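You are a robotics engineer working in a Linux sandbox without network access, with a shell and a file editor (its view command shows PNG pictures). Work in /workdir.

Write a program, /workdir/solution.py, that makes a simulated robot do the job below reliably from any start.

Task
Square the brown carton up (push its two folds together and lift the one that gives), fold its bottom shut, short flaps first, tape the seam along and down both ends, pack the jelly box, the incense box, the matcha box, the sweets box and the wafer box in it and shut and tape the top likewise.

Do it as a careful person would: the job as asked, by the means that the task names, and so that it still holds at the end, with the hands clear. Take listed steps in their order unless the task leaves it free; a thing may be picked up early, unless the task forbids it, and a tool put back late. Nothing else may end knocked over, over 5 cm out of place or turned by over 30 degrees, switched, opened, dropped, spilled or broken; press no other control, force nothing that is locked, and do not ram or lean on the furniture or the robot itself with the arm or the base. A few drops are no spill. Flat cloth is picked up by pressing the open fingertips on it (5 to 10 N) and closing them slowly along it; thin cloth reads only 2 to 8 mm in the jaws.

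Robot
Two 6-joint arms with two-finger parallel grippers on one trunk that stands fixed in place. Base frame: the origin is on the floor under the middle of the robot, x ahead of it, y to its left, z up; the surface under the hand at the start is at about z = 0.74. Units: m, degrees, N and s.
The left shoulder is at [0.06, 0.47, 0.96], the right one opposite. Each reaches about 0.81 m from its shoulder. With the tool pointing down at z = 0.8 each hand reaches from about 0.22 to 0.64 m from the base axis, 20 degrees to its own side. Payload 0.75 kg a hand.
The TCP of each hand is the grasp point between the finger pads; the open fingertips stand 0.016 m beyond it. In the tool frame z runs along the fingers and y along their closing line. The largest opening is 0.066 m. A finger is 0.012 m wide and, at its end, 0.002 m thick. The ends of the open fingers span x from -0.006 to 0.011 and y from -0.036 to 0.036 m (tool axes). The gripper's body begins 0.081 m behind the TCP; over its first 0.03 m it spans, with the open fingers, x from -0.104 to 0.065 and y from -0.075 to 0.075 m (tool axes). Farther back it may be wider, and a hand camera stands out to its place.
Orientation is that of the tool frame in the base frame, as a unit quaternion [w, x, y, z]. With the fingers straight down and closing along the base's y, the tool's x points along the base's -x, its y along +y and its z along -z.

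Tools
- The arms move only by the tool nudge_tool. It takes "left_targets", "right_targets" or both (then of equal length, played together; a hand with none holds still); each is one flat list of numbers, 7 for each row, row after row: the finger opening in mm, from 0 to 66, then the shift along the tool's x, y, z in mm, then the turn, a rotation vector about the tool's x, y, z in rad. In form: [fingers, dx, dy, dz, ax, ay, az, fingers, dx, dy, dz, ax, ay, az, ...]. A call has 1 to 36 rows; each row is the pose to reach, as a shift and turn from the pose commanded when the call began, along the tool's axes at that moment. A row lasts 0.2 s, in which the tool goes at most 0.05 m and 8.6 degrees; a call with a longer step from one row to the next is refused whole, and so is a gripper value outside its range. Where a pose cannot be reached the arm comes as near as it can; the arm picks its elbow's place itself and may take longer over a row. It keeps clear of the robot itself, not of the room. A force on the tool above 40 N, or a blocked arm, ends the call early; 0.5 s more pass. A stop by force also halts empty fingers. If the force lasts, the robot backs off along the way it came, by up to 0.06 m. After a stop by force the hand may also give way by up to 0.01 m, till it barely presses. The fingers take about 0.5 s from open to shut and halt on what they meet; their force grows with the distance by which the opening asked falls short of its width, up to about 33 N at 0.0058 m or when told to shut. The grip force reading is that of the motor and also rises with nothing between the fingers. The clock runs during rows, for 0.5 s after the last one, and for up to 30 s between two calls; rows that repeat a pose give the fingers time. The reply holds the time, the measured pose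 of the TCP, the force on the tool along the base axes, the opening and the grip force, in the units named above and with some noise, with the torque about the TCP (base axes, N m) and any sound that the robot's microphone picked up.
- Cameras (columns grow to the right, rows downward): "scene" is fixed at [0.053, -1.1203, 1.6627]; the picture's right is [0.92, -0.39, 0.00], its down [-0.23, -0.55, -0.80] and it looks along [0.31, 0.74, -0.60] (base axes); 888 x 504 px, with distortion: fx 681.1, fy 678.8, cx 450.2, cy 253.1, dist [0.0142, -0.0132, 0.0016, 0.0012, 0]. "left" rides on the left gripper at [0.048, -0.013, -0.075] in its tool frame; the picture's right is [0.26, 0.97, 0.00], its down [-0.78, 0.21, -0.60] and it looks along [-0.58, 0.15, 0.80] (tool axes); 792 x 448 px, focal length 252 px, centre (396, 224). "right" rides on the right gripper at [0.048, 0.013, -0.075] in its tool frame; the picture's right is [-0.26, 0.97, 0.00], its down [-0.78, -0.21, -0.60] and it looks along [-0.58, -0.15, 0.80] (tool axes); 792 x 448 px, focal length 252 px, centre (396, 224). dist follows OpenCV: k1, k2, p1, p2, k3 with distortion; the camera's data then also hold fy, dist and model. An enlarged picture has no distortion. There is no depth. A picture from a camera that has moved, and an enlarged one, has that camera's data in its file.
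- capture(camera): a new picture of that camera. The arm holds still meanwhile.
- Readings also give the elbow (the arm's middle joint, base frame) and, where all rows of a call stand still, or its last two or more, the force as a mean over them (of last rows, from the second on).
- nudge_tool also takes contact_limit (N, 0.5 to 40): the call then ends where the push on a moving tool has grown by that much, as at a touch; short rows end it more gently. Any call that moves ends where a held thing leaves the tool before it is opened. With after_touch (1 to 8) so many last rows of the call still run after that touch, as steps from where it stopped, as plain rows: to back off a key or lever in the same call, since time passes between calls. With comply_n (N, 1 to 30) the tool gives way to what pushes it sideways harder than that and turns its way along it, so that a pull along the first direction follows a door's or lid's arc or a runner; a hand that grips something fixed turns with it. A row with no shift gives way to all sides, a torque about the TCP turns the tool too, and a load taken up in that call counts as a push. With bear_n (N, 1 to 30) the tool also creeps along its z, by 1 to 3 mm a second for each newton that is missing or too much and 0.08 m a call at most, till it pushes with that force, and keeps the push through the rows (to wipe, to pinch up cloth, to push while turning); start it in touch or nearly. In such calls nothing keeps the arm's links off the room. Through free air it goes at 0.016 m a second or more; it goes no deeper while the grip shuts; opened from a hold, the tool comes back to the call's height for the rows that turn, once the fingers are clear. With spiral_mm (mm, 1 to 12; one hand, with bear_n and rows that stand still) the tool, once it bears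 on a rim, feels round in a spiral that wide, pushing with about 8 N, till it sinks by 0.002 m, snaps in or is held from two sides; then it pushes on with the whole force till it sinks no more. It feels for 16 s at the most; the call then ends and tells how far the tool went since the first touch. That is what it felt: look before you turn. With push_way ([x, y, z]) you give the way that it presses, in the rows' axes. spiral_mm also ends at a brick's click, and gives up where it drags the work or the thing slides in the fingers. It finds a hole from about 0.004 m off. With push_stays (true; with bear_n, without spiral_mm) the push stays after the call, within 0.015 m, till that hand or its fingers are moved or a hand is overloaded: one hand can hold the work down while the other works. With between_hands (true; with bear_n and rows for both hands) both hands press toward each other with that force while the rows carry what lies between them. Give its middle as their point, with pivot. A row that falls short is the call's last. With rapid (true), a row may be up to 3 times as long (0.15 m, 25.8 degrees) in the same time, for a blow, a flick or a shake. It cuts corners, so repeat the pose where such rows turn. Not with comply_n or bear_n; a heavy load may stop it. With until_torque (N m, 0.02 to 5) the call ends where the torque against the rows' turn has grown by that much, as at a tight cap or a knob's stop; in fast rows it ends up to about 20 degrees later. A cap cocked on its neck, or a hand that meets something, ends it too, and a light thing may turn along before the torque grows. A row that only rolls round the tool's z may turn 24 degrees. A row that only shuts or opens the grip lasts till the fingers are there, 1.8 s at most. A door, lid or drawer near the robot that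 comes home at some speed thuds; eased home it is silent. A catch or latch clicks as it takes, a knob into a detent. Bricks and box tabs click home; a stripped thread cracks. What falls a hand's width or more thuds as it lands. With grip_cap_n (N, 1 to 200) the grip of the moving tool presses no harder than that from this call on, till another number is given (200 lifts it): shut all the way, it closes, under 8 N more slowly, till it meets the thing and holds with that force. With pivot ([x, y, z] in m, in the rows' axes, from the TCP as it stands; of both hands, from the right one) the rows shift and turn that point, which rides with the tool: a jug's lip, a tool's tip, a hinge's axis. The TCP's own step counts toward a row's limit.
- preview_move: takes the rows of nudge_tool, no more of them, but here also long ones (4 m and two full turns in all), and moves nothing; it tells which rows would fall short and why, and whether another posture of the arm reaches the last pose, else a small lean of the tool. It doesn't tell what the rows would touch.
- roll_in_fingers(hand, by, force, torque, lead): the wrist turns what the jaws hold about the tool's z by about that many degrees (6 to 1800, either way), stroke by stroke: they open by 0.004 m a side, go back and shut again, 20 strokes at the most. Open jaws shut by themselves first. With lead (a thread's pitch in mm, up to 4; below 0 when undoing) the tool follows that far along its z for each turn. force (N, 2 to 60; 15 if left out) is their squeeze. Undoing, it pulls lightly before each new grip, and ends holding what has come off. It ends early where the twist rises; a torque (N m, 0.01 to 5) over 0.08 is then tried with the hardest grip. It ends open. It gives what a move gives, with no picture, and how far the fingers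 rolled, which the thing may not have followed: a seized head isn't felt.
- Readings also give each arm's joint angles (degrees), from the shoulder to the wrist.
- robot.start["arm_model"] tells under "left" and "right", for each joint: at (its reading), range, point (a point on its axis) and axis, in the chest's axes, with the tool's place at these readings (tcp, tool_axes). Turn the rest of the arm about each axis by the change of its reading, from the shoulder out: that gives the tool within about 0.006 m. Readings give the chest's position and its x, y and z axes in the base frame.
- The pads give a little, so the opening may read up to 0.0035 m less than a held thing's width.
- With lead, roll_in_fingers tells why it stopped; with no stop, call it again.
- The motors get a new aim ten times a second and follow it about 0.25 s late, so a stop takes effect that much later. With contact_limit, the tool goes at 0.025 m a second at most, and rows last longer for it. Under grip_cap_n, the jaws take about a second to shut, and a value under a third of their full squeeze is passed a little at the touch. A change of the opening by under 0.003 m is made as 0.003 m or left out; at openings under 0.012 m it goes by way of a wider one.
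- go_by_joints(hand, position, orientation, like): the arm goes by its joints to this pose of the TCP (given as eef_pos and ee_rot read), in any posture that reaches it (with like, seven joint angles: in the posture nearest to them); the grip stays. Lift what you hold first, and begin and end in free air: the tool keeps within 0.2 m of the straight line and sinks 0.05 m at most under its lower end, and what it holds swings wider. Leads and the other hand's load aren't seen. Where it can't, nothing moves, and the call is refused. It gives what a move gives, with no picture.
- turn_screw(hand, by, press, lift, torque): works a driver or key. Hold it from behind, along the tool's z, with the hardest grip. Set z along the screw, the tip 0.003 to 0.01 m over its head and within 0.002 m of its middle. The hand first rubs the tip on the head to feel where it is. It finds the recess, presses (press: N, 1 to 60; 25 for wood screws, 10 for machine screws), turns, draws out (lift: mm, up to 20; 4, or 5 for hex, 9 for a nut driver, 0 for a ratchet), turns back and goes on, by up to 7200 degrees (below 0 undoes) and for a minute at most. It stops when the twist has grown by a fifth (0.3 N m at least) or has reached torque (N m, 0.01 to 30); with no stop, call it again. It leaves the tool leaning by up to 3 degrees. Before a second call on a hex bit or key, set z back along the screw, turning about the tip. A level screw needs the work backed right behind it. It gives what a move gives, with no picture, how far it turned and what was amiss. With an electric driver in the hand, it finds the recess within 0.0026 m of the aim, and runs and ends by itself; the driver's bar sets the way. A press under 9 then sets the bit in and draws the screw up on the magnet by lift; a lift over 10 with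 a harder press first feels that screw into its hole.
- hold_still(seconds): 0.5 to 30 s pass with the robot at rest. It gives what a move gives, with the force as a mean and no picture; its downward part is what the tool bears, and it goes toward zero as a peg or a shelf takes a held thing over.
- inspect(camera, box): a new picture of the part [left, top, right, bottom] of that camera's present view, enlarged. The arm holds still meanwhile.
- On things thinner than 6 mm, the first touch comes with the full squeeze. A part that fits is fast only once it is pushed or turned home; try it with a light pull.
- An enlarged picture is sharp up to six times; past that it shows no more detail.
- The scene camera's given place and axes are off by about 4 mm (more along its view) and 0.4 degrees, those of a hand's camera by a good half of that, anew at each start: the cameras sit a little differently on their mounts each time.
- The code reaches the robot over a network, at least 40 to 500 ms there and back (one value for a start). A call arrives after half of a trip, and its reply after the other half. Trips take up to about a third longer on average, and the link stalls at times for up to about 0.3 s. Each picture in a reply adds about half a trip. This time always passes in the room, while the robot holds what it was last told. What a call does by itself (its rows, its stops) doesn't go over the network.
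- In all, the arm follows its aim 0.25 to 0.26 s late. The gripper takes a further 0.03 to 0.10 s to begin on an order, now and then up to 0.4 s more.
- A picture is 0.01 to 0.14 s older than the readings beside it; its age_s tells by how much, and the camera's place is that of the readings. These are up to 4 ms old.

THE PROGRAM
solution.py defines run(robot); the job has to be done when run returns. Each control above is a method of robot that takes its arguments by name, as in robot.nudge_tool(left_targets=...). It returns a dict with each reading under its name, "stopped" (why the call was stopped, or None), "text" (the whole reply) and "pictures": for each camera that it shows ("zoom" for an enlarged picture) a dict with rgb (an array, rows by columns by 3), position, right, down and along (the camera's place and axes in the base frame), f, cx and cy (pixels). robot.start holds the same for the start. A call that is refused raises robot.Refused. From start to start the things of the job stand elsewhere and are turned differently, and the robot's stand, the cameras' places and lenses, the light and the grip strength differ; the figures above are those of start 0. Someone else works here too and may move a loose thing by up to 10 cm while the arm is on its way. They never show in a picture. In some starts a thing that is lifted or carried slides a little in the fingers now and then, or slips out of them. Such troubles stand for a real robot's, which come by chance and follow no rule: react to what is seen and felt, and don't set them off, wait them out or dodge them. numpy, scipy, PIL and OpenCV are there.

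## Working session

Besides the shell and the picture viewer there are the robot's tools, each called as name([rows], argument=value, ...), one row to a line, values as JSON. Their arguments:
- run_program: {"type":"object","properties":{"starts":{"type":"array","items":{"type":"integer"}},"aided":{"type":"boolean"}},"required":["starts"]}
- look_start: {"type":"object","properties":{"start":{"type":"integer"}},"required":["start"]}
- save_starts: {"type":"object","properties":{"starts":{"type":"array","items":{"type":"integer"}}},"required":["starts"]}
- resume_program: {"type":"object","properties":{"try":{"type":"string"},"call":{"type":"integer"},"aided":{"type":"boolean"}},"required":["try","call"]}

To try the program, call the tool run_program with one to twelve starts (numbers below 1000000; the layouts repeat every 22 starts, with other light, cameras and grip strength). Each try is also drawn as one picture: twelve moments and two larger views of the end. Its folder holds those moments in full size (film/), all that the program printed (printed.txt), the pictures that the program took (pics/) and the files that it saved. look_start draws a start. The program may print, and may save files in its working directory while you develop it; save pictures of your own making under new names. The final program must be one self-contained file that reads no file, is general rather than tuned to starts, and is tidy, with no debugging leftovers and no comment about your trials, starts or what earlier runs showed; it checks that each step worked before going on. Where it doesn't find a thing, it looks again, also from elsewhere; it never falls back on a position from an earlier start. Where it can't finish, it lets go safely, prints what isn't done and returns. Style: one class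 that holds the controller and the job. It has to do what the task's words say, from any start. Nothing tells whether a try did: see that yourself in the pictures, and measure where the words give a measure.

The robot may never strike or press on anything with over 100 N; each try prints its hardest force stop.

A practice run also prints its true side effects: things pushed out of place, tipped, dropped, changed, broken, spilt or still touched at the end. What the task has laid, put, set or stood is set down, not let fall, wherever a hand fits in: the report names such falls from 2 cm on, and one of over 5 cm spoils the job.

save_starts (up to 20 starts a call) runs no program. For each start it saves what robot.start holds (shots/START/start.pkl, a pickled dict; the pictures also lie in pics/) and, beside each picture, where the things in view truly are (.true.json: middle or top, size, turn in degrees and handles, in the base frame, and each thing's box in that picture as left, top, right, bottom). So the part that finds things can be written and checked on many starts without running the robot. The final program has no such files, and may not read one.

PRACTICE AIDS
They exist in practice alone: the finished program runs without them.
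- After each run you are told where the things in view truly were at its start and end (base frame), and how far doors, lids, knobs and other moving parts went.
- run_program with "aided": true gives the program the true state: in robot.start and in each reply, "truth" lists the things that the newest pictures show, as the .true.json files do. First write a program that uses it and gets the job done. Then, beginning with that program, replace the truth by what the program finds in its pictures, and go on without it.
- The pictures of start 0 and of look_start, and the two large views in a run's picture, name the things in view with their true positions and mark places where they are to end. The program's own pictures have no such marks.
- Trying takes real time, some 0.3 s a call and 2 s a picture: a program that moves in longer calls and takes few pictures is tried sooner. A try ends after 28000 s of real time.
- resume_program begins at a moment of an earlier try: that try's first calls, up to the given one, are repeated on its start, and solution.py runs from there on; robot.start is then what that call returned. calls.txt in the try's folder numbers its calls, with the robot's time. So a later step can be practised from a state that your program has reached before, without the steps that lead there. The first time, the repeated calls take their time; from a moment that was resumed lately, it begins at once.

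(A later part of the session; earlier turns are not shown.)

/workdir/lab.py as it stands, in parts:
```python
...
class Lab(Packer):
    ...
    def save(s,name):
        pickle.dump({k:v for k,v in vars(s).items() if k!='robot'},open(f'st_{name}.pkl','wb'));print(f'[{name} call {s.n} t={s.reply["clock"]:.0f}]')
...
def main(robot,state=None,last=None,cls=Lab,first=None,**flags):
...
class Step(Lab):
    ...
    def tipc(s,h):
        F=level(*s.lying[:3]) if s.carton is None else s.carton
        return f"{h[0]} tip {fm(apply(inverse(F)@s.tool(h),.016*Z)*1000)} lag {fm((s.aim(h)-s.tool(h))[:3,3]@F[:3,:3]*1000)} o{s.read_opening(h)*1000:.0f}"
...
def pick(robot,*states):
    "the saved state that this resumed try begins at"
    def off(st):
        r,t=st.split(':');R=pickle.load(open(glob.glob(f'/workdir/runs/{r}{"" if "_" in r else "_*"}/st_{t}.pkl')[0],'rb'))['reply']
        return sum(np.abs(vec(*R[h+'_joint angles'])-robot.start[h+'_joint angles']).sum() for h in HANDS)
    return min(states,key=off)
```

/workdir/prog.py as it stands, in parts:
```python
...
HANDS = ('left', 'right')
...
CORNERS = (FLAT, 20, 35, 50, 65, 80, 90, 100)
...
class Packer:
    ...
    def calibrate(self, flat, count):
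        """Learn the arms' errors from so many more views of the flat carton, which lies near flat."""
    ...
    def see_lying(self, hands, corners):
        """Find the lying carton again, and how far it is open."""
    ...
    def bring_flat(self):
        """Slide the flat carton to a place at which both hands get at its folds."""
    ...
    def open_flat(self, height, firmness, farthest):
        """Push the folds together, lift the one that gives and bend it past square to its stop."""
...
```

```bash
cd /workdir; cat > solution.py <<'E'
import sys;sys.path.insert(0,'/workdir')
from lab import *
class S(Step):
    def feel_bottom(s,h):
        r=super().feel_bottom(h);print('bottom',h,round(r*1000,1));return r
    def meet_fold(s,*a):
        r=super().meet_fold(*a);print('above',round(r*1000,1),s.tipc('left'),s.tipc('right'));s.on=1;s.chunk=2;return r
    def stages(s): return [('x',s.go)]
    def go(s):
        s.bring_flat();s.calibrate(s.lying,5);s.save('flat')
        s.open_flat(0.0082,0.023,145);s.on=0
        s.see_lying(HANDS,CORNERS)
def run(robot):
    main(robot,pick(robot,'098_start1:parked','098_start9:parked','098_start0:parked'),cls=S)
E
cat src/b_control.py
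```

```text
class Packer:
    """The controller of both arms and their cameras, and the job."""

    def __init__(self, robot):
        self.robot = robot
        self.reply = robot.start
        self.random = np.random.default_rng(0)
        self.things, self.boxes = {}, {}
        self.flats, self.gauge = [], []
        self.lying = self.standing = self.carton = self.height = None
        self.seen, self.taped, self.one_strip, self.sounds = False, False, False, []
        self.gun, self.gun_home, self.gun_out = None, None, False
        self.gun_in_hand = held_gun(GUN_IN_HAND)
        self.scene_error = np.eye(4)
        self.tints = {camera: np.zeros((0, 2)) for camera in HANDS + ('scene',)}
        self.arms = {}
        for hand in HANDS:
            joints, camera = self.read_joints(hand), robot.start['pictures'][hand]
            self.arms[hand] = SimpleNamespace(
                joints=joints, rub=np.zeros(6), command=self.read_tool(hand), exact=False,
                opening=WIDE, load=[], origin=None, errors=np.zeros(18),
                mount=inverse(self.read_tool(hand)) @ camera_frame(camera))

    # ------------------------------------------------------------ readings and kinematics

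    def read_joints(self, hand):
        return np.delete(vec(*self.reply[hand + '_joint angles']), 2)

    def read_tool(self, hand):
        rotation = Rotation.from_quat(np.roll(self.reply[hand + '_ee_rot'], -1)).as_matrix()
        return pose(self.reply[hand + '_eef_pos'], rotation)

    def read_opening(self, hand):
        return self.reply[hand + '_opening']

    @staticmethod
    def base_error(hand, errors):
        return pose(SHOULDER[hand] + errors[9:12], spin(errors[6:9])) @ pose(-SHOULDER[hand])

    def true_tool(self, hand, joints, errors=None):
        """Where the tool truly is when the joints read like this."""
        errors = self.arms[hand].errors if errors is None else errors
        return self.base_error(hand, errors) @ links(hand, joints + errors[:6])[2]

    def aim(self, hand):
        return self.true_tool(hand, self.arms[hand].joints)

    def tool(self, hand):
        joints = self.read_joints(hand)
        return self.true_tool(hand, joints) @ inverse(links(hand, joints)[2]) @ self.read_tool(hand)

    def postures(self, hand, tool):
        errors = self.arms[hand].errors
        return [joints - errors[:6]
                for joints in solve(hand, inverse(self.base_error(hand, errors)) @ tool)]

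    def trace(self, hand, joints, poses):
        """The postures that follow the poses from this one on, or None where there is a break."""
        path, least = [], min(slack(hand, joints) - 0.5, 0)
        for tool in poses:
            options = self.postures(hand, tool)
            if not options:
                return None
            nearest = min(options, key=lambda option: np.abs(option - joints).max())
            if np.abs(nearest - joints).max() > 70 or slack(hand, nearest) < least:
                return None
            joints = nearest
            path.append(joints)
        return path

    def entry(self, hand, way):
        """The slack along a way of poses and the posture in which it is best begun."""
        options = []
        for joints in self.postures(hand, way[0]):
            path = self.trace(hand, joints, filled(way))
            if path:
                least = min(min(slack(hand, q), abs(q[4])) for q in path)
                travel = np.abs(joints - self.arms[hand].joints).max()
                options.append((min(least, 12) - travel / 60, least, joints))
        return max(options, key=lambda option: option[0])[1:] if options else (-1, None)

    # ------------------------------------------------------------ motion

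    def call(self, control, **arguments):
        try:
            reply = getattr(self.robot, control)(**arguments)
        except self.robot.Refused as refusal:
            raise RuntimeError(f'{control} was refused: {refusal}') from refusal
        if 'left_eef_pos' in reply:
            self.reply = reply
        for heard in re.findall(r'heard: (.*)', reply['text']):
            self.sounds += heard.split(', ')
        return reply

    def wait(self, seconds):
        self.call('hold_still', seconds=seconds)

    @staticmethod
    def command_for(hand, joints, rub):
        """The posture to ask for, so that the soft joints come to rest in the given one."""
        return joints - sag(hand, joints) + rub * JOINT_FRICTION

    def lose_track(self, hand):
        """After a stop the robot holds the measured pose instead of the one asked for."""
        arm = self.arms[hand]
        arm.joints, arm.command, arm.exact = self.read_joints(hand), self.read_tool(hand), False

    def jump(self, hand, joints):
        """Go to a posture by the joints, which also ties the commanded pose down again."""
        arm = self.arms[hand]
        rub = np.clip(arm.rub + (joints - arm.joints) / 0.15, -1, 1)
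        asked = self.command_for(hand, joints, rub)
        command = links(hand, asked)[2]
        reply = self.call('go_by_joints', hand=hand, position=command[:3, 3].tolist(),
                          orientation=np.roll(Rotation.from_matrix(command[:3, :3]).as_quat(),
                                              1).tolist(),
                          like=np.insert(asked, 2, 0).tolist())
        if reply['stopped']:
            self.lose_track(hand)
            raise RuntimeError(f'the {hand} arm was stopped: {reply["stopped"]}')
        arm.joints, arm.rub, arm.command, arm.exact = joints, rub, command, True

    def play(self, paths, **options):
        """Run through equally long lists of postures, a row of 0.2 s for each."""
        last = {hand: (self.arms[hand].joints, self.arms[hand].command) for hand in paths}
        rubs = {hand: self.arms[hand].rub for hand in paths}
        begin, rows = {hand: last[hand][1] for hand in paths}, []
        for postures in zip(*paths.values()):
            commands = {}
            for hand, joints in zip(paths, postures):
                rubs[hand] = np.clip(rubs[hand] + (joints - last[hand][0]) / 0.15, -1, 1)
                commands[hand] = links(hand, self.command_for(hand, joints, rubs[hand]))[2]
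            count = max(steps(last[hand][1], commands[hand], 0.048, 8.3) for hand in paths)
            rows += zip(*(between(last[hand][1], commands[hand], count) for hand in paths))
            last = {hand: (joints, commands[hand]) for hand, joints in zip(paths, postures)}
        while rows:
            done = self.send(begin, rows[:36], options)
            begin, rows = dict(zip(paths, rows[done - 1])), rows[done:]
        for hand in paths:
            arm = self.arms[hand]
            (arm.joints, arm.command), arm.rub = last[hand], rubs[hand]

    def send(self, begin, rows, options):
        """Send rows of poses for the hands that are commanded to begin, and tell how many ran."""
        targets = {hand + '_targets': [
            float(value) for shift, turn in (offset(begin[hand], tool) for tool in poses)
            for value in (self.arms[hand].opening * 1000, *shift * 1000, *np.radians(turn))]
            for hand, poses in zip(begin, zip(*rows))}
        reply = self.call('nudge_tool', **targets, **options)
        if not reply['stopped'] and 'out of reach' not in reply['text']:
            return len(rows)
        short = re.search(r'row (\d+):[^;]*; short by ([\d.]+) m and ([\d.]+) deg', reply['text'])
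        if reply['stopped'] or not short or float(short[2]) > 0.006 or float(short[3]) > 5:
            for hand in begin:
                self.lose_track(hand)
            raise RuntimeError(f'a move was cut short: {reply["stopped"] or "out of reach"}')
        for hand in begin:
            self.arms[hand].exact = False
        return min(int(short[1]), len(rows), key=lambda count: sum(
            steps(tool, self.read_tool(hand), 0.002, 1) for hand, tool in zip(begin, rows[count - 1])))

    def follow(self, ways, speed=0.12, turn=30, hold=0, **options):
        """Move the hands together in straight lines through their lists of poses."""
        ways = {hand: [self.aim(hand)] + list(way) for hand, way in ways.items()}
        counts = np.max([[steps(a, b, speed * 0.2, turn * 0.2) for a, b in zip(way, way[1:])]
                         for way in ways.values()], axis=0)
        paths = {}
        for hand, way in ways.items():
            poses = [tool for a, b, count in zip(way, way[1:], counts)
                     for tool in between(a, b, count)]
            path = self.trace(hand, self.arms[hand].joints, poses)
            if path is None:
                raise RuntimeError(f'the {hand} hand cannot reach {way[-1][:3, 3].round(3)}')
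            paths[hand] = path + path[-1:] * hold
        self.play(paths, **options)

    def move(self, hand, *way, **options):
        self.follow({hand: way}, **options)

    def shift(self, hand, by, **options):
        self.move(hand, shifted(self.aim(hand), by), **options)

    def grip(self, hand, opening, **options):
        self.arms[hand].opening = opening
        self.play({hand: [self.arms[hand].joints] * 3}, **options)
        return self.read_opening(hand)

    # ------------------------------------------------------------ ways through free air

    def hulls(self, hand, joints, opening):
        upper, fore, _ = links(hand, joints)
        tool = self.true_tool(hand, joints)
        return ([apply(upper, UPPER_ARM_HULL), apply(fore, FOREARM_HULL)]
                + [apply(tool, hull) for hull in hand_hulls(hand, round(opening, 3))])

    def arm_points(self, hand, joints, opening=None):
        arm = self.arms[hand]
        load = placed(self.true_tool(hand, joints), arm.load)
        return np.concatenate(self.hulls(hand, joints, arm.opening if opening is None else opening)
                              + [outline_points([p], 4) for p in load])

    def obstacles(self, *ignored):
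        return [p for name, shape in self.things.items() if name not in ignored for p in shape]

    def room_for(self, hand, opening=None, ignored=(), alone=False):
        """A function that tells how much room the arm has in a posture."""
        other = cKDTree(self.arm_points(OTHER[hand], HOME if alone else self.arms[OTHER[hand]].joints))
        obstacles = self.obstacles(*ignored)

        def room(joints):
            points = self.arm_points(hand, joints, opening)
            return min(points[:, 2].min() - TABLE, distance(points, obstacles),
                       other.query(points, distance_upper_bound=0.1)[0].min() - 0.025,
                       slack(hand, joints) / 250)
        return room

    def is_open(self, hand, way, opening, ignored=(), least=0.002):
        """Whether the hand can follow the way with room to spare, once the other is at home."""
        if not all(self.postures(hand, tool) for tool in way):
            return False
        spare, joints = self.entry(hand, way)
        room = self.room_for(hand, opening, ignored, alone=True)
        return spare > 1 and all(room(q) >= least
                                 for q in reversed(self.trace(hand, joints, filled(way))))

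    def joint_line(self, hand, a, b):
        """Postures from a to b, close enough for one row each."""
        count = math.ceil(max(np.abs(b - a)[3:].max() / 8, np.abs(b - a)[:3].sum() / 6, 1))
        return list(np.linspace(a, b, count + 1)[1:])

    def route(self, hand, goal):
        """The corners of a short way to the goal posture that touches nothing."""
        start, room = self.arms[hand].joints, self.room_for(hand)
        ends = [(self.true_tool(hand, joints), room(joints)) for joints in (start, goal)]

        def is_free(joints):
            place = self.true_tool(hand, joints)[:3, 3]
            return room(joints) >= min(0.02, *(has - 0.003 + 0.15 * norm(place - tool[:3, 3])
                                               for tool, has in ends))

        nodes = [start, goal]
        for joints, (tool, _) in zip((start, goal), ends):
            inward = unit((SHOULDER[hand] - tool[:3, 3]) * (1, 1, 0))
            for by in (0.06 * Z, 0.14 * Z, 0.1 * Z + 0.08 * inward, 0.22 * Z + 0.15 * inward,
                       -0.08 * tool[:3, 2]):
                nodes += self.trace(hand, joints, [shifted(tool, by)]) or []
            nodes += [np.r_[joints[0], HOME[1:3], joints[3:]], np.r_[HOME[:3], joints[3:]]]
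        nodes += [start + (goal - start) * self.random.uniform()
                  + self.random.normal((0, -20, 0, 0, 0, 0), 20) for _ in range(25)]
        nodes[2:] = [joints for joints in nodes[2:] if abs(joints[4]) > 12]
        queue, reached = [(0.0, 0.0, (0,))], set()
        weights = vec(1, 1, 1, 0.5, 0.6, 0.3)
        while queue:
            _, cost, trail = heapq.heappop(queue)
            here = nodes[trail[-1]]
            if trail[-1] in reached or len(trail) > 1 and not all(
                    map(is_free, reversed(self.joint_line(hand, nodes[trail[-2]], here)))):
                continue
            if trail[-1] == 1:
                return [nodes[k] for k in trail]
            reached.add(trail[-1])
            for k in set(range(len(nodes))) - reached:
                further = cost + norm((nodes[k] - here) * weights) + 5
                heapq.heappush(queue, (further + norm((goal - nodes[k]) * weights), further,
                                       trail + (k,)))
        raise RuntimeError(f'there is no free way for the {hand} arm')

    def travel(self, hand, goal, opening=None):
        """Go through free air to a posture, by another way if the robot balks at the first."""
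        arm = self.arms[hand]
        arm.opening = arm.opening if opening is None else opening
        try:
            self.run_route(hand, self.route(hand, goal))
        except RuntimeError:
            if self.reply['stopped']:
                raise
            for posture in (np.r_[HOME[:3], arm.joints[3:]], np.r_[HOME[:3], goal[3:]], goal):
                self.run_route(hand, self.route(hand, posture))
        if not arm.load and abs(self.read_opening(hand) - arm.opening) > 0.004:
            self.grip(hand, arm.opening)

    def run_route(self, hand, corners):
        self.play({hand: [joints for a, b in zip(corners, corners[1:])
                          for joints in self.joint_line(hand, a, b)] + corners[-1:]})
        if np.abs(self.read_joints(hand) - corners[-1]).max() > 8:
            self.lose_track(hand)
            self.jump(hand, corners[-1])
        elif not self.arms[hand].exact:
            with contextlib.suppress(RuntimeError):
                self.jump(hand, corners[-1])

    def enter(self, ways, opening=None):
        """Bring each hand to the first pose of its way, in a posture that can follow the way."""
        postures = {hand: self.entry(hand, way)[1] for hand, way in ways.items()}
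        for hand, joints in postures.items():
            if joints is None:
                raise RuntimeError(f'the way from {ways[hand][0][:3, 3].round(3)} is out of '
                                   f'reach for the {hand} hand')
        for hand, joints in postures.items():
            self.travel(hand, joints, opening)

    def go_home(self, *hands, posture=HOME):
        for hand in hands:
            if np.abs(self.arms[hand].joints - posture).max() > 1:
                self.travel(hand, posture)

    def withdraw(self, hand):
        """Take a hand back and up, away from what it may touch."""
        tool = self.aim(hand)
        back, inward = -tool[:3, 2], unit((SHOULDER[hand] - tool[:3, 3]) * (1, 1, 0))
        for by in (0.08 * unit(back + Z), 0.08 * unit(back + Z + inward), 0.05 * Z, 0.04 * back):
            if self.trace(hand, self.arms[hand].joints, between(tool, shifted(tool, by), 4)):
                return self.shift(hand, by, speed=0.08)
        return None

    def set_down(self, hand):
        """Bring what a hand holds back to where it was taken, or else straight down."""
        arm = self.arms[hand]
        try:
            if steps(self.aim(hand), arm.origin, 0.015, 10) > 1:
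                self.enter({hand: [shifted(arm.origin, 0.05 * Z), arm.origin]})
            self.move(hand, arm.origin, speed=0.06, hold=1)
        except RuntimeError:
            lowest = outline_points(placed(self.aim(hand), arm.load))[:, 2].min()
            with contextlib.suppress(RuntimeError):
                self.shift(hand, min(TABLE - lowest, 0) * Z, speed=0.025, contact_limit=12)

    def let_go(self, hand):
        """Open the fingers, once what they hold has been set down."""
        arm = self.arms[hand]
        if arm.load and self.read_opening(hand) > 0.01:
            self.set_down(hand)
        arm.load = []
        self.grip(hand, min(self.read_opening(hand) + 0.016, WIDE), grip_cap_n=200)

    def recover(self, trouble):
        """Let go of all but the tape gun, and take both hands away from the work."""
        print('Trouble:', trouble)
        for hand in HANDS:
            with contextlib.suppress(RuntimeError):
                if hand == 'left' or not self.has_gun():
                    self.let_go(hand)
        for hand in HANDS:
            with contextlib.suppress(RuntimeError):
                if self.room_for(hand)(self.arms[hand].joints) < 0.015:
                    self.withdraw(hand)

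    # ------------------------------------------------------------ cameras

    def true_camera(self, hand, joints, given, errors=None):
        """Where a hand's camera truly is, from the place that the robot gives for it."""
        errors = self.arms[hand].errors if errors is None else errors
        return (self.true_tool(hand, joints, errors) @ inverse(links(hand, joints)[2]) @ given
                @ pose(errors[15:], spin(errors[12:15])))

    def picture(self, camera):
        """A new picture, with the camera's true place and the arms masked out."""
        shot = self.call('capture', camera=camera)['pictures'][camera]
        view = SimpleNamespace(
            name=camera, given=camera_frame(shot), pose=camera_frame(shot), rgb=shot['rgb'],
            focal=vec(shot['f'], shot.get('fy', shot['f'])), centre=vec(shot['cx'], shot['cy']),
            dist=shot.get('dist'))
        if camera in HANDS:
            view.joints = self.read_joints(camera)
            view.pose = self.true_camera(camera, view.joints, view.given)
        else:
            view.pose = self.scene_error @ view.given
        hulls = []
        for hand in HANDS:
            pieces = self.hulls(hand, self.read_joints(hand), max(self.read_opening(hand), 0))
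            hulls += pieces[:6] if hand == camera else pieces
        develop(view, hulls)
        if len(self.tints[camera]) < 4000:
            self.tints[camera] = np.r_[self.tints[camera], table_tints(view, self.obstacles('room'))]
        view.table = commonest(self.tints[camera])
        return view

    def viewpoints(self, hand, target, way, pitch, reach, spread=1.0, count=60, wide=None):
        """Free postures in which the camera looks at the target, each with its distance from
        the wish to look toward the bearing way, down by pitch and from so far away.
        The picture's width lies about along the bearing wide, if that is given."""
        mount, room, found = self.arms[hand].mount, self.room_for(hand), []
        sight = axes(vec(0, -0.48, 1), X)
        for _ in range(count * 30):
            miss = self.random.normal(0, spread, 3)
            down = np.clip(pitch + 8 * miss[1], 30, 89)
            ray = heading(way + 15 * miss[0]) * cos(down) - Z * sin(down)
            eye = target - ray * reach * (1 + 0.07 * miss[2])
            roll = self.random.uniform(0, 360)
            roll = roll if wide is None else wide + 180 * (roll > 180) + 12 * spread * cos(2 * roll)
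            camera = pose(eye, axes(ray, heading(roll)) @ sight.T)
            found += [(norm(miss), joints) for joints in self.postures(hand, camera @ inverse(mount))
                      if abs(joints[4]) > 15 and slack(hand, joints) > 6 and room(joints) > 0.024]
            if len(found) >= count:
                break
        return found

    def look(self, hand, target, way, pitch, reach, spread=1.0, wide=None):
        """Take a picture of the target with a hand's camera."""
        arm = self.arms[hand]
        options = (self.viewpoints(hand, target, way, pitch, reach, spread, wide=wide)
                   or self.viewpoints(hand, target, way, pitch, reach * 1.3, 3.0))
        if not options:
            raise RuntimeError(f'the {hand} hand finds no place from which to look')
        _, joints = min(options, key=lambda o: o[0] / spread + np.abs(o[1] - arm.joints).max() / 60)
        self.travel(hand, joints, None if arm.load else WIDE)
        return self.picture(hand)

    def overviews(self, *targets):
        """Pictures of the table from ever other places, each hand at home before the next."""
        self.go_home(*HANDS, posture=ASIDE)
        yield self.picture('scene')
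        for target in targets:
            for hand in sorted(HANDS, key=lambda hand: norm(target - SHOULDER[hand])):
                self.go_home(OTHER[hand])
                yield self.look(hand, target, bearing(target - SHOULDER[hand]), 60, 0.45, 1.5)
```

resume_program(try="098_start1", call=136, aided=true)

```text
start 1: the program ran to its end; ended at 870 s after 196 calls; force stops 0; side effects: none; picture: runs/099_start1/film.png
truly, at the start (base frame, m): jelly box middle [0.301, 0.047, 0.756], turned -133.0 degrees; brown carton inside top [0.488, -0.286, 0.818], turned -90.0 degrees; incense box middle [0.416, -0.061, 0.754], turned -78.0 degrees; matcha box middle [0.611, -0.101, 0.759], turned 85.0 degrees; sweets box middle [0.289, -0.074, 0.756], turned -9.0 degrees; wafer box middle [0.509, 0.037, 0.758], turned 106.0 degrees; brown carton back bottom flap middle [0.443, -0.436, 0.751], turned to 0.0 degrees (shut 90.0, open 0.0); brown carton back wall middle [0.532, -0.436, 0.751], turned to 178.0 degrees (shut 90.0, open 0.0); brown carton front bottom flap middle [0.444, -0.286, 0.742], turned to 0.0 degrees (shut 90.0, open 0.0); brown carton left bottom flap middle [0.448, -0.251, 0.748], turned to 0.0 degrees (shut 90.0, open 0.0); brown carton right bottom flap middle [0.447, -0.471, 0.744], turned to -0.0 degrees (shut 90.0, open 0.0); brown carton left wall middle [0.533, -0.251, 0.748], turned to 2.0 degrees (shut 90.0, open 0.0); brown carton right wall middle [0.532, -0.472, 0.744], turned to 2.0 degrees (shut 90.0, open 0.0); brown carton back top flap middle [0.621, -0.437, 0.751], turned to 0.0 degrees (shut 90.0, open 0.0); brown carton front top flap middle [0.622, -0.287, 0.742], turned to 0.0 degrees (shut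 90.0, open 0.0); brown carton left top flap middle [0.618, -0.252, 0.748], turned to 0.0 degrees (shut 90.0, open 0.0)
truly, at the end (base frame, m): brown carton middle [0.415, -0.066, 0.742], turned -92.0 degrees; jelly box middle [0.365, 0.208, 0.756], turned -90.0 degrees; brown carton inside top [0.37, -0.065, 0.818], turned -92.0 degrees; incense box middle [0.502, 0.213, 0.754], turned -90.0 degrees; matcha box middle [0.434, 0.211, 0.759], turned 90.0 degrees; sweets box middle [0.296, 0.213, 0.756], turned 90.0 degrees; wafer box middle [0.569, 0.211, 0.758], turned 90.0 degrees; brown carton right bottom flap middle [0.324, -0.238, 0.781], turned to -0.0 degrees (shut 90.0, open 0.0); brown carton back bottom flap middle [0.322, -0.192, 0.823], turned to 0.1 degrees (shut 90.0, open 0.0); brown carton right wall middle [0.409, -0.242, 0.781], turned to 31.1 degrees (shut 90.0, open 0.0); brown carton back wall middle [0.41, -0.195, 0.823], turned to 148.9 degrees (shut 90.0, open 0.0); brown carton right top flap middle [0.494, -0.244, 0.781], turned to 0.0 degrees (shut 90.0, open 0.0); red tape gun middle [0.488, -0.664, 0.769], turned -4.0 degrees; brown carton back top flap middle [0.499, -0.198, 0.823], turned to 0.0 degrees (shut 90.0, open 0.0)
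truly, parts that move: brown carton back bottom flap turns from 90 (shut) to 0 (open) degrees: 0 at the start, 0 to 0.1 on the way, 0.1 at the end; brown carton back wall turns from 90 (shut) to 0 (open) degrees: 178 at the start, 90.3 to 178 on the way, 148.9 at the end; brown carton front bottom flap turns from 90 (shut) to 0 (open) degrees: 0 at the start, 0 to 0.2 on the way, 0.2 at the end; brown carton left bottom flap turns from 90 (shut) to 0 (open) degrees: 0 at the start, 0 to 0 on the way, 0 at the end; brown carton right bottom flap turns from 90 (shut) to 0 (open) degrees: -0 at the start, -0 to -0 on the way, -0 at the end; brown carton left wall turns from 90 (shut) to 0 (open) degrees: 2 at the start, 2 to 89.7 on the way, 31.1 at the end; brown carton right wall turns from 90 (shut) to 0 (open) degrees: 2 at the start, 2 to 89.7 on the way, 31.1 at the end; brown carton back top flap turns from 90 (shut) to 0 (open) degrees: 0 at the start, 0 to 0 on the way, 0 at the end
Not done: x | troubles 3 cpu 46
```

```bash
cd /workdir; cat runs/099_start1/log.txt | cut -c1-220 | head -90
```

```text
bottom right 10.7
#144 see_lying 464,-196,-106,2 | root 462,-198 yaw -106.2 +n tilt 0 w 2 
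bottom right 10.7
#151 see_lying 427,-163,-97,2 | root 426,-164 yaw -97.0 +n tilt 0 w 2 
bottom right 10.5
#159 see_lying 424,-158,-97,2 | root 423,-159 yaw -97.0 +n tilt 0 w 2 
bottom right 10.4
#167 see_lying 410,-153,-91,2 | root 409,-154 yaw -90.4 +n tilt 0 w 2 
#196 calibrate 410.5,-152.3,-90.6,2.0 | root 409,-154 yaw -90.5 +n tilt 0 w 2 
[flat call 196 t=505]
bottom left 1.0
bottom right 3.1
above 2.2 l tip -118,3,1 lag -2,-3,-5 o0 r tip 262,-2,8 lag 0,1,2 o66
 210 l tip -118,3,1 F -7,-7,7 o0 r tip 253,-1,7 F 3,10,-7 o66 | root 409,-146 yaw -90.7 +n tilt 0 w 2 
 211 l tip -122,9,1 F -10,-3,8 o0 r tip 249,0,7 F 10,11,-6 o66 | root 409,-142 yaw -91.2 +n tilt 0 w 2 
 212 l tip -123,10,1 F -11,-5,7 o0 r tip 248,-1,16 F 10,5,-9 o66 | root 409,-141 yaw -91.3 +n tilt 1 w 2 
 213 l tip -123,10,1 F -11,-4,7 o0 r tip 247,-0,30 F 9,7,-8 o66 | root 409,-141 yaw -91.2 +n tilt 4 w 2 
 214 l tip -123,10,1 F -12,-4,8 o0 r tip 245,-1,45 F 11,-3,-6 o66 | root 409,-141 yaw -91.1 +n tilt 4 w 8 
 215 l tip -123,10,1 F -11,-3,9 o0 r tip 236,1,61 F 8,-1,-6 o66 | root 409,-141 yaw -91.3 +n tilt 0 w 24 
 216 l tip -123,10,1 F -9,-3,8 o0 r tip 228,1,77 F 7,-2,-6 o66 | root 409,-141 yaw -91.2 +n tilt 0 w 30 
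 217 l tip -123,10,1 F -10,-3,8 o0 r tip 217,1,93 F 9,-2,-4 o66 | root 409,-141 yaw -91.2 +n tilt 0 w 38 
 218 l tip -123,10,1 F -8,-2,8 o0 r tip 203,1,109 F 6,-1,-6 o66 | root 409,-141 yaw -91.3 +n tilt 0 w 46 
 219 l tip -122,10,1 F -9,-3,8 o0 r tip 187,2,122 F 7,-1,-1 o66 | root 409,-141 yaw -91.3 +n tilt 0 w 54 
 220 l tip -122,10,1 F -8,-2,7 o0 r tip 170,2,133 F 5,0,-3 o66 | root 410,-142 yaw -91.8 +n tilt 0 w 62 
 221 l tip -122,10,1 F -7,-1,6 o0 r tip 151,2,142 F 6,-1,-0 o66 | root 410,-142 yaw -91.8 +n tilt 0 w 70 
 222 l tip -122,10,1 F -8,-1,8 o0 r tip 132,1,149 F 4,-5,-5 o66 | root 411,-143 yaw -91.3 +n tilt 1 w 78 
 223 l tip -122,10,1 F -8,-1,7 o0 r tip 112,0,152 F 5,-9,3 o66 | root 412,-143 yaw -90.8 +n tilt 1 w 86 
 224 l tip -122,10,1 F -8,-2,7 o0 r tip 103,1,153 F 6,-9,2 o66 | root 412,-143 yaw -90.7 +n tilt 1 w 90 
 225 l tip -152,1,8 F 8,9,-7 o0 r tip 101,1,153 F 6,-9,3 o66 | root 412,-142 yaw -90.7 +n tilt 0 w 90 
 226 l tip -177,-0,40 F 8,9,-8 o0 r tip 101,1,153 F 6,-9,3 o66 | root 412,-142 yaw -90.7 +n tilt 0 w 90 
 227 l tip -191,1,86 F 8,10,-6 o0 r tip 101,1,153 F 4,-8,2 o66 | root 413,-142 yaw -90.7 +n tilt 0 w 89 
 228 l tip -207,0,130 F 6,8,-6 o0 r tip 100,1,152 F 3,-7,2 o66 | root 413,-73 yaw -91.0 +n tilt 0 w 38 
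 229 l tip -222,0,176 F 3,2,-6 o0 r tip 100,1,152 F 2,-6,3 o66 | root 413,-73 yaw -91.0 +n tilt 0 w 37 
 230 l tip -230,1,199 F -0,-1,-7 o0 r tip 100,1,152 F 2,-5,2 o66 | root 413,-73 yaw -91.0 +n tilt 0 w 37 
 231 l tip -230,1,199 F 1,0,-7 o0 r tip 85,-1,149 F 5,-9,0 o66 | root 413,-73 yaw -91.0 +n tilt 0 w 37 
 232 l tip -230,1,200 F 0,-0,-6 o0 r tip 70,-1,147 F 5,-10,1 o66 | root 413,-73 yaw -91.0 +n tilt 0 w 37 
 233 l tip -230,2,200 F 1,1,-6 o0 r tip 51,-2,142 F 7,-10,0 o66 | root 413,-73 yaw -91.0 +n tilt 0 w 37 
 234 l tip -230,2,201 F 2,2,-5 o0 r tip 32,-1,136 F 6,-9,1 o66 | root 413,-73 yaw -90.9 +n tilt 0 w 37 
 235 l tip -230,2,202 F 2,1,-5 o0 r tip 18,-1,126 F 7,-9,2 o66 | root 413,-73 yaw -91.0 +n tilt 0 w 37 
 236 l tip -230,2,202 F 2,1,-5 o0 r tip 2,-0,117 F 7,-8,1 o66 | root 413,-73 yaw -90.9 +n tilt 0 w 37 
 237 l tip -230,2,202 F 3,2,-5 o0 r tip -7,-0,103 F 8,-9,2 o66 | root 413,-73 yaw -90.9 +n tilt 0 w 37 
 238 l tip -230,2,203 F 3,2,-4 o0 r tip -16,-0,89 F 8,-9,3 o66 | root 415,-66 yaw -92.0 +n tilt 0 w 32 
 239 l tip -230,3,203 F 2,3,-5 o0 r tip -17,0,89 F 7,-8,3 o66 | root 415,-66 yaw -92.1 +n tilt 0 w 32 
 240 l tip -230,3,203 F 2,3,-3 o0 r tip -18,1,89 F 6,-7,1 o66 | root 415,-66 yaw -92.1 +n tilt 0 w 32 
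 241 l tip -230,3,203 F 3,3,-5 o0 r tip -18,1,89 F 5,-7,2 o66 | root 415,-66 yaw -92.1 +n tilt 0 w 32 
 242 l tip -230,3,204 F 3,3,-4 o0 r tip -18,1,89 F 6,-7,3 o66 | root 415,-66 yaw -92.1 +n tilt 0 w 32 
 243 l tip -230,3,204 F 2,4,-5 o0 r tip -18,1,89 F 6,-7,3 o66 | root 415,-66 yaw -92.1 +n tilt 0 w 32 
 244 l tip -230,3,204 F 3,2,-4 o0 r tip -18,1,89 F 5,-7,2 o66 | root 415,-66 yaw -92.1 +n tilt 0 w 32 
 245 l tip -230,3,205 F 3,2,-5 o0 r tip -19,2,89 F 5,-5,2 o66 | root 415,-66 yaw -92.1 +n tilt 0 w 32 
 246 l tip -230,3,205 F 4,3,-3 o0 r tip -19,2,89 F 4,-5,2 o66 | root 415,-66 yaw -92.1 +n tilt 0 w 32 
 247 l tip -230,3,205 F 3,4,-4 o0 r tip -19,2,89 F 4,-5,3 o66 | root 415,-66 yaw -92.1 +n tilt 0 w 32 
 248 l tip -230,3,205 F 2,4,-4 o0 r tip -19,2,89 F 3,-5,3 o66 | root 415,-66 yaw -92.1 +n tilt 0 w 32 
 249 l tip -230,3,205 F 2,3,-4 o0 r tip 1,-1,96 F -8,10,-5 o66 | root 415,-66 yaw -91.9 +n tilt 0 w 31 
 250 l tip -230,3,206 F 3,4,-4 o0 r tip 19,-0,112 F -7,10,-5 o66 | root 415,-66 yaw -91.9 +n tilt 0 w 31 
 251 l tip -230,3,206 F 3,4,-4 o0 r tip 41,-0,126 F -6,10,-5 o66 | root 415,-66 yaw -91.9 +n tilt 0 w 31 
 252 l tip -230,3,206 F 2,4,-2 o0 r tip 49,-0,152 F -0,-1,-7 o66 | root 415,-66 yaw -91.9 +n tilt 0 w 31 
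 253 l tip -230,3,206 F 2,3,-3 o0 r tip 60,-1,176 F -1,-0,-8 o66 | root 415,-66 yaw -91.9 +n tilt 0 w 31 
 254 l tip -230,3,206 F 3,4,-3 o0 r tip 77,0,197 F -6,11,-2 o66 | root 415,-66 yaw -91.9 +n tilt 0 w 31 
 255 l tip -230,3,207 F 2,4,-2 o0 r tip 106,-0,210 F -5,12,-2 o66 | root 415,-66 yaw -91.9 +n tilt 0 w 31 
 256 l tip -230,3,207 F 2,4,-3 o0 r tip 134,-1,225 F -3,8,-2 o66 | root 415,-66 yaw -91.9 +n tilt 0 w 31 
 257 l tip -230,3,207 F 3,3,-3 o0 r tip 162,-1,239 F -1,-0,-7 o66 | root 415,-66 yaw -91.9 +n tilt 0 w 31 
#265 see_lying RAISED the lying carton was not found
Trouble: the lying carton was not found
#297 calibrate RAISED the left camera did not see the flat carton often enough
Trouble: the left camera did not see the flat carton often enough
#328 calibrate RAISED the left camera did not see the flat carton often enough
Trouble: the left camera did not see the flat carton often enough
Not done: x
```

```bash
cd /workdir
sed -n 1,377p src/a_geometry.py | grep -v '^\s*$' | sed -n 1,330p
```

```text
"""Square up a carton, shut and tape its bottom, pack five boxes, shut and tape its top.
Lengths are in metres and angles in degrees. A pose is a 4 x 4 matrix in the base frame.
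"""
import collections
import contextlib
import functools
import heapq
import itertools
import math
import re
from types import SimpleNamespace
import cv2
import numpy as np
from scipy.ndimage import gaussian_filter1d
from scipy.optimize import least_squares
from scipy.spatial import cKDTree
from scipy.spatial.transform import Rotation
X, Y, Z = np.eye(3)
TABLE = 0.74
# ---------------------------------------------------------------- geometry
def vec(*values):
    return np.array(values, float)
def norm(v):
    return math.sqrt(np.dot(v, v))
def unit(v):
    return v / norm(v)
def cross(a, b):
    return vec(a[1] * b[2] - a[2] * b[1], a[2] * b[0] - a[0] * b[2], a[0] * b[1] - a[1] * b[0])
def sin(angle):
    return math.sin(math.radians(angle))
def cos(angle):
    return math.cos(math.radians(angle))
def wrap(angle, period=360):
    return (angle + period / 2) % period - period / 2
def heading(angle):
    return vec(cos(angle), sin(angle), 0)
def bearing(v):
    return math.degrees(math.atan2(v[1], v[0]))
def spin(rotation_vector):
    return cv2.Rodrigues(np.radians(rotation_vector))[0]
def spin_of(rotation):
    return np.degrees(cv2.Rodrigues(np.ascontiguousarray(rotation))[0].ravel())
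def about_y(angle):
    c, s = cos(angle), sin(angle)
    return np.array([[c, 0, s], [0, 1, 0], [-s, 0, c]])
def about_z(angle):
    c, s = cos(angle), sin(angle)
    return np.array([[c, -s, 0], [s, c, 0], [0, 0, 1]])
def axes(z, x):
    """The rotation with this z axis whose x axis is nearest to the given one."""
    z = unit(z)
    x = unit(x - z * (x @ z))
    return np.array([x, cross(z, x), z]).T
def leaning(side, tilt):
    """Fingers down, with the hand tilted toward the level direction on which its camera is."""
    return axes(-Z * cos(tilt) - side * sin(tilt), side * cos(tilt) - Z * sin(tilt))
def pose(position, rotation=np.eye(3)):
    result = np.eye(4)
    result[:3, :3], result[:3, 3] = rotation, position
    return result
def level(x, y, yaw, z=TABLE):
    return pose((x, y, z), about_z(yaw))
def inverse(frame):
    return pose(-frame[:3, 3] @ frame[:3, :3], frame[:3, :3].T)
def apply(frame, points):
    return points @ frame[:3, :3].T + frame[:3, 3]
def shifted(frame, shift):
    return pose(frame[:3, 3] + shift, frame[:3, :3])
def tips_at(point, rotation, beyond=0.014):
    """The tool pose that has the finger tips at this point."""
    return pose(point - rotation[:, 2] * beyond, rotation)
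def offset(a, b):
    """The shift and the turn from pose a to pose b, along the axes of a."""
    return (b[:3, 3] - a[:3, 3]) @ a[:3, :3], spin_of(a[:3, :3].T @ b[:3, :3])
def between(a, b, count):
    """So many evenly spaced poses after a, ending with b."""
    shift, turn = offset(a, b)
    return [a @ pose(shift * k / count, spin(turn * k / count)) for k in range(1, count + 1)]
def steps(a, b, shift_step, turn_step):
    shift, turn = offset(a, b)
    return max(1, math.ceil(max(norm(shift) / shift_step, norm(turn) / turn_step) - 1e-6))
def filled(way):
    """The way with poses put in, so that they lie close together."""
    return way[:1] + [tool for a, b in zip(way, way[1:])
                      for tool in between(a, b, steps(a, b, 0.02, 7))]
# ---------------------------------------------------------------- the arms
HANDS = ('left', 'right')
OTHER = {'left': 'right', 'right': 'left'}
SIDE = {'left': -1, 'right': 1}
SHOULDER = {'left': vec(0.06, 0.47, 0.96), 'right': vec(0.06, -0.47, 0.96)}
UPPER_ARM, FOREARM, HAND_LENGTH = vec(0.0596, 0, 0.3), 0.3, 0.1998
LOWER_LIMITS = vec(-175, -104, 2, -178, -105, -178)
UPPER_LIMITS = vec(175, 70, 178, 178, 126, 178)
JOINT_FRICTION = vec(0.13, 0.8, 0.38, 0.12, 0.18, 0.2)
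HOME = vec(0, -25, 115, 0, 85, 0)
ASIDE = vec(70, -25, 115, 0, 85, 0)
WIDE = 0.066
HAND_POINTS = np.array([(x, side * y, z) for side in (1, -1) for x, y, z in (
    (0, 36, 16), (-104, 26, -95), (-104, 26, -130), (22, 75, -78), (-22, 75, -110), (65, 27, -80),
    (-35, 35, -220), (35, 35, -220))]) / 1000
def links(hand, joints):
    """The frames of the upper arm, the forearm and the tool."""
    side = SIDE[hand]
    upper = about_z(side * joints[0]) @ about_y(joints[1])
    fore = upper @ about_y(joints[2])
    tool = fore @ about_z(side * joints[3]) @ about_y(joints[4]) @ about_z(side * joints[5])
    elbow = SHOULDER[hand] + upper @ UPPER_ARM
    tcp = elbow + fore[:, 2] * FOREARM + tool[:, 2] * HAND_LENGTH
    return pose(SHOULDER[hand], upper), pose(elbow, fore), pose(tcp, tool)
def solve(hand, tool):
    """Both postures of the wrist for a tool pose, or none if it is too far away."""
    side, upper = SIDE[hand], norm(UPPER_ARM)
    wrist = tool[:3, 3] - tool[:3, 2] * HAND_LENGTH - SHOULDER[hand]
    c = (wrist @ wrist - upper ** 2 - FOREARM ** 2) / (2 * upper * FOREARM)
    if abs(c) > 1:
        return []
    bend, crank = math.degrees(math.acos(c)), bearing(UPPER_ARM[::-2])
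    waist = bearing(wrist)
    shoulder = (bearing((wrist[2], norm(wrist[:2]))) - crank
                - bearing((upper + FOREARM * c, FOREARM * sin(bend))))
    m = (about_z(waist) @ about_y(shoulder + bend + crank)).T @ tool[:3, :3]
    roll, pitch = bearing(m[:2, 2]), bearing((m[2, 2], norm(m[:2, 2])))
    twist = bearing((-m[2, 0], m[2, 1]))
    return [vec(side * waist, shoulder, bend + crank, wrap(side * roll + half), sign * pitch,
                wrap(side * twist + half)) for sign, half in ((1, 0), (-1, 180))]
def slack(hand, joints):
    """How far a posture is from the joints' ends and the robot's body; 2 mm count as a degree."""
    x, y, z = apply(links(hand, joints)[2], HAND_POINTS).T
    radius = np.hypot(x - SHOULDER[hand][0], y - SHOULDER[hand][1])
    room = min(np.max([x - 0.18, z - 0.842, np.abs(y) - 0.66], axis=0).min(),
               np.maximum(radius - 0.12, z - 1.0).min(), radius[-4:].mean() - 0.13)
    return min((joints - LOWER_LIMITS).min(), (UPPER_LIMITS - joints).min(), joints[2] - 25,
               172 - joints[2], room * 500)
def sag(hand, joints):
    """How far each joint gives under the arm's own weight."""
    upper, fore, tool = (frame[:3, :3] for frame in links(hand, joints))
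    side, weight = SIDE[hand], tool[:, 2] - 0.17 * tool[:, 0]
    loads = ((upper[:, 1], 0.2 * weight + 0.65 * fore[:, 2] + 0.95 * upper @ unit(UPPER_ARM)),
             (upper[:, 1], 0.1 * weight + 0.38 * fore[:, 2]),
             (side * fore[:, 2], 0.43 * weight),
             (fore @ about_z(side * joints[3])[:, 1], 0.22 * weight),
             (side * tool[:, 2], 0.3 * weight))
    return vec(0, *(cross(lever, -Z) @ axis for axis, lever in loads))
def lattice(near, far, counts):
    """Points that fill the solid between two rectangles (z, x0, x1, y0, y1), given in mm."""
    layers = np.linspace(near, far, counts[2]) / 1000
    return np.array([(x, y, z) for z, x0, x1, y0, y1 in layers
                     for x in np.linspace(x0, x1, counts[0])
                     for y in np.linspace(y0, y1, counts[1])])
@functools.lru_cache(None)
def hand_hulls(hand, opening):
    """The convex pieces of a hand in its tool frame: fingers, rail, bracket, camera, wrist."""
    gap, camera = opening * 500, 13 * SIDE[hand]
    finger = lattice((16, -3, 9, gap, gap + 2.5), (-58, -29, 29, gap + 7, gap + 33), (2, 2, 8))
    root = lattice((-58, -29, 29, gap + 7, gap + 33), (-80, -29, 29, gap + 7, gap + 41), (2, 2, 2))
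    return [finger, finger * (1, -1, 1), root, root * (1, -1, 1),
            lattice((-78, -22, 22, -75, 75), (-110, -22, 22, -75, 75), (2, 7, 2)),
            lattice((-95, -104, -20, -26, 26), (-130, -104, -20, -26, 26), (4, 2, 2)),
            lattice((-72, 42, 65, camera - 14, camera + 14), (-110, 20, 65, -27, 27), (2, 2, 2)),
            lattice((-110, -35, 35, -35, 35), (-220, -35, 35, -35, 35), (2, 2, 4))]
UPPER_ARM_HULL = lattice((0, -35, 35, -45, 45), (330, -35, 90, -45, 45), (2, 2, 8))
FOREARM_HULL = lattice((0, -35, 35, -45, 45), (300, -30, 30, -35, 35), (2, 2, 8))
# ---------------------------------------------------------------- the things
# A shape is a list of parts. A part is a block, or a disc if it is round, around its pose.
def part(frame, size, colour=None, round_=False):
    return SimpleNamespace(pose=frame, size=tuple(size), colour=colour, round=round_)
def placed(frame, shape):
    return [part(frame @ p.pose, p.size, p.colour, p.round) for p in shape]
def outline_points(shape, count=2):
    grid = np.array(list(itertools.product(np.linspace(-0.5, 0.5, count), repeat=3)))
    return np.concatenate([apply(p.pose, grid * p.size) for p in shape])
def envelope(frame, shape):
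    """The smallest block along the axes of the frame that holds the shape."""
    points = apply(inverse(frame), outline_points(shape))
    low, high = points.min(0), points.max(0)
    return part(frame @ pose((low + high) / 2), high - low)
def distance(points, shape):
    """How far the nearest of the points is outside the shape."""
    return min((float((np.abs(apply(inverse(p.pose), points)) - np.divide(p.size, 2)).max(1).min())
                for p in shape), default=1.0)
LENGTH, WIDTH, BOARD, FLAP = 0.22, 0.15, 0.0035, 0.076
LONG_HINGE, SHORT_HINGE = 0.0505, 0.0465
FLAT, FOLDED = 2.0, 35.0
CORNERS = (FLAT, 20, 35, 50, 65, 80, 90, 100)
ON_FLAPS, UPRIGHT = TABLE + LONG_HINGE + FLAP, TABLE + 0.0525
BENCH = {ON_FLAPS: vec(0.36, -0.04, -90), UPRIGHT: vec(0.353, -0.002, -90)}
FLAPS = ('near', 'right', 'far', 'left')
LONG_FLAP = {'left': 'near', 'right': 'far'}
FLAP_STATES = ((88, 88, 88, 88), (52, 76, 52, 76), (0, 0, 0, 0), (-31, -29, -31, -29))
def carton_shape(corner=90.0, flaps=(0,) * 8):
    """The carton around its middle: x along it, z toward the first four flaps.
    The walls go round from the one at -y; corner is the angle between the first two.
    A flap's angle is 0 when it goes straight on from its wall and 90 when it is shut.
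    """
    slant = heading(corner) * WIDTH / 2
    folds = [a * X * LENGTH / 2 + b * slant for a, b in ((-1, -1), (1, -1), (1, 1), (-1, 1))]
    walls, lids = [], [[], []]
    for k in range(4):
        start, end = folds[k], folds[(k + 1) % 4]
        along, length = unit(end - start), norm(end - start)
        inward, hinge = cross(Z, along), SHORT_HINGE if k % 2 else LONG_HINGE
        middle = (start + end) / 2
        walls.append(part(pose(middle - inward * BOARD / 2, axes(inward, along)),
                          (length, 2 * hinge, BOARD), 'carton'))
        for end_index, up in enumerate((Z, -Z)):
            angle = flaps[4 * end_index + k]
            out, face = up * cos(angle) + inward * sin(angle), inward * cos(angle) - up * sin(angle)
            centre = middle + up * hinge + out * FLAP / 2 - face * BOARD / 2
            lids[end_index].append(part(pose(centre, axes(face, along)),
                                        (length - 0.007, FLAP, BOARD), 'carton'))
    return walls + lids[0] + lids[1]
def lying(x, y, yaw, corner):
    """The carton's frame when it lies on its first wall, whose middle is at x, y."""
    slant = heading(corner) * WIDTH / 2
    return level(x, y, yaw) @ pose((slant[0], 0, slant[1] + BOARD), axes(-Y, X))
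def lying_carton(values):
    """The lying carton for x, y, yaw and, unless it is flat, its corner angle."""
    corner = values[3] if len(values) > 3 else FLAT
    return placed(lying(*values[:3], corner), carton_shape(corner))
def standing_carton(height, values):
    """The standing carton for x, y, yaw, its corner angle and the angles of its upper flaps."""
    lower = (0 if height == ON_FLAPS else 90,) * 4
    return placed(level(*values[:3], height), carton_shape(values[3], (*values[4:], *lower)))
BOXES = {'jelly': (0.110, 0.042, 0.032), 'incense': (0.100, 0.038, 0.028),
         'matcha': (0.075, 0.050, 0.038), 'sweets': (0.070, 0.048, 0.032),
         'wafer': (0.085, 0.050, 0.036)}
SLOTS = {name: vec(0.298 + 0.068 * k, 0.21, 90)
         for k, name in enumerate(('sweets', 'jelly', 'matcha', 'incense', 'wafer'))}
# For each box, how far along the carton it ends up, and how high above the floor.
PACKING = {'wafer': (-0.085, 0), 'matcha': (0.085, 0), 'jelly': (0.027, 0), 'incense': (-0.027, 0),
           'sweets': (0, 0.031)}
FLOOR = TABLE + 0.0085
def box_shape(name, size):
    """A box around its middle, with its label round the middle of its length."""
    return [part(pose(X * size[0] * place), (size[0] * share, *size[1:]), colour) for
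            place, share, colour in ((0, 0.62, 'label'), (-0.405, 0.19, name), (0.405, 0.19, name))]
def lying_box(name, size, values, base=TABLE):
    return placed(level(*values, base + size[2] / 2), box_shape(name, size))
# The tape gun around the middle of its handle: x toward its nose, y toward its roll.
GUN_HEIGHT = 0.029
ROLLER = vec(0.235, -0.034, 0)
GUN = [part(pose((0.001, 0, 0)), (0.122, 0.02, 0.029), 'red'),
       part(pose((0.1296, 0.026, 0)), (0.107, 0.107, 0.05), 'tape', True),
       part(pose((0.1296, 0.026, 0)), (0.071, 0.071, 0.051), 'red', True)]
GUN_GRIP = pose((0.035, 0, -0.004), axes(X * cos(44) - Z * sin(44), Z))
GUN_IN_HAND = vec(-0.016, 0, -0.032, 37.5)
GUN_NOSE = [part(pose((0.2, -0.025, 0)), (0.095, 0.045, 0.056))]
# Where the roller is sent, in mm along the seam and above it, and how far the gun's nose dips.
# The path lies inside the carton by as much as the arm has to give to press the tape on.
TAPE_PATH = {
    'approach': ((150, 35, 75), (135, -50, 85)),
    'start': ((125, -50, 85), (87, -50, 85), (87, -30, 85)),
    'first end': ((87, -5, 85), (90, 5, 85), (98, 13, 85), (100, 23, 83), (92, 16, 81), (88, 2, 79),
                  (30, -2, 72)),
    'seam': ((-40, -8, 50), (-95, -14, 24), (-110, -18, 20), (-123, -16, 18)),
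    'second end': ((-134, -3, 18), (-112, -1, 18), (-103, -3, 18), (-102, -30, 22)),
    'finish': ((-102, -52, 25),),
    'leave': ((-135, -55, 25), (-175, -45, 35), (-175, 50, 45), (-100, 125, 45))}
def lying_gun(values):
    return placed(level(*values, TABLE + GUN_HEIGHT), GUN)
def held_gun(values):
    """The gun's frame in the tool's, for x, y, z and its pitch."""
    return pose(values[:3], about_y(values[3]) @ axes(X, Z))
def standing_card(values):
    """The instruction card, which leans back from its foot at x, y."""
    return [part(level(*values) @ pose((0, 0, 0), about_y(30)) @ pose((0.01, 0, 0.152)),
                 (0.02, 0.42, 0.304), 'label')]
```

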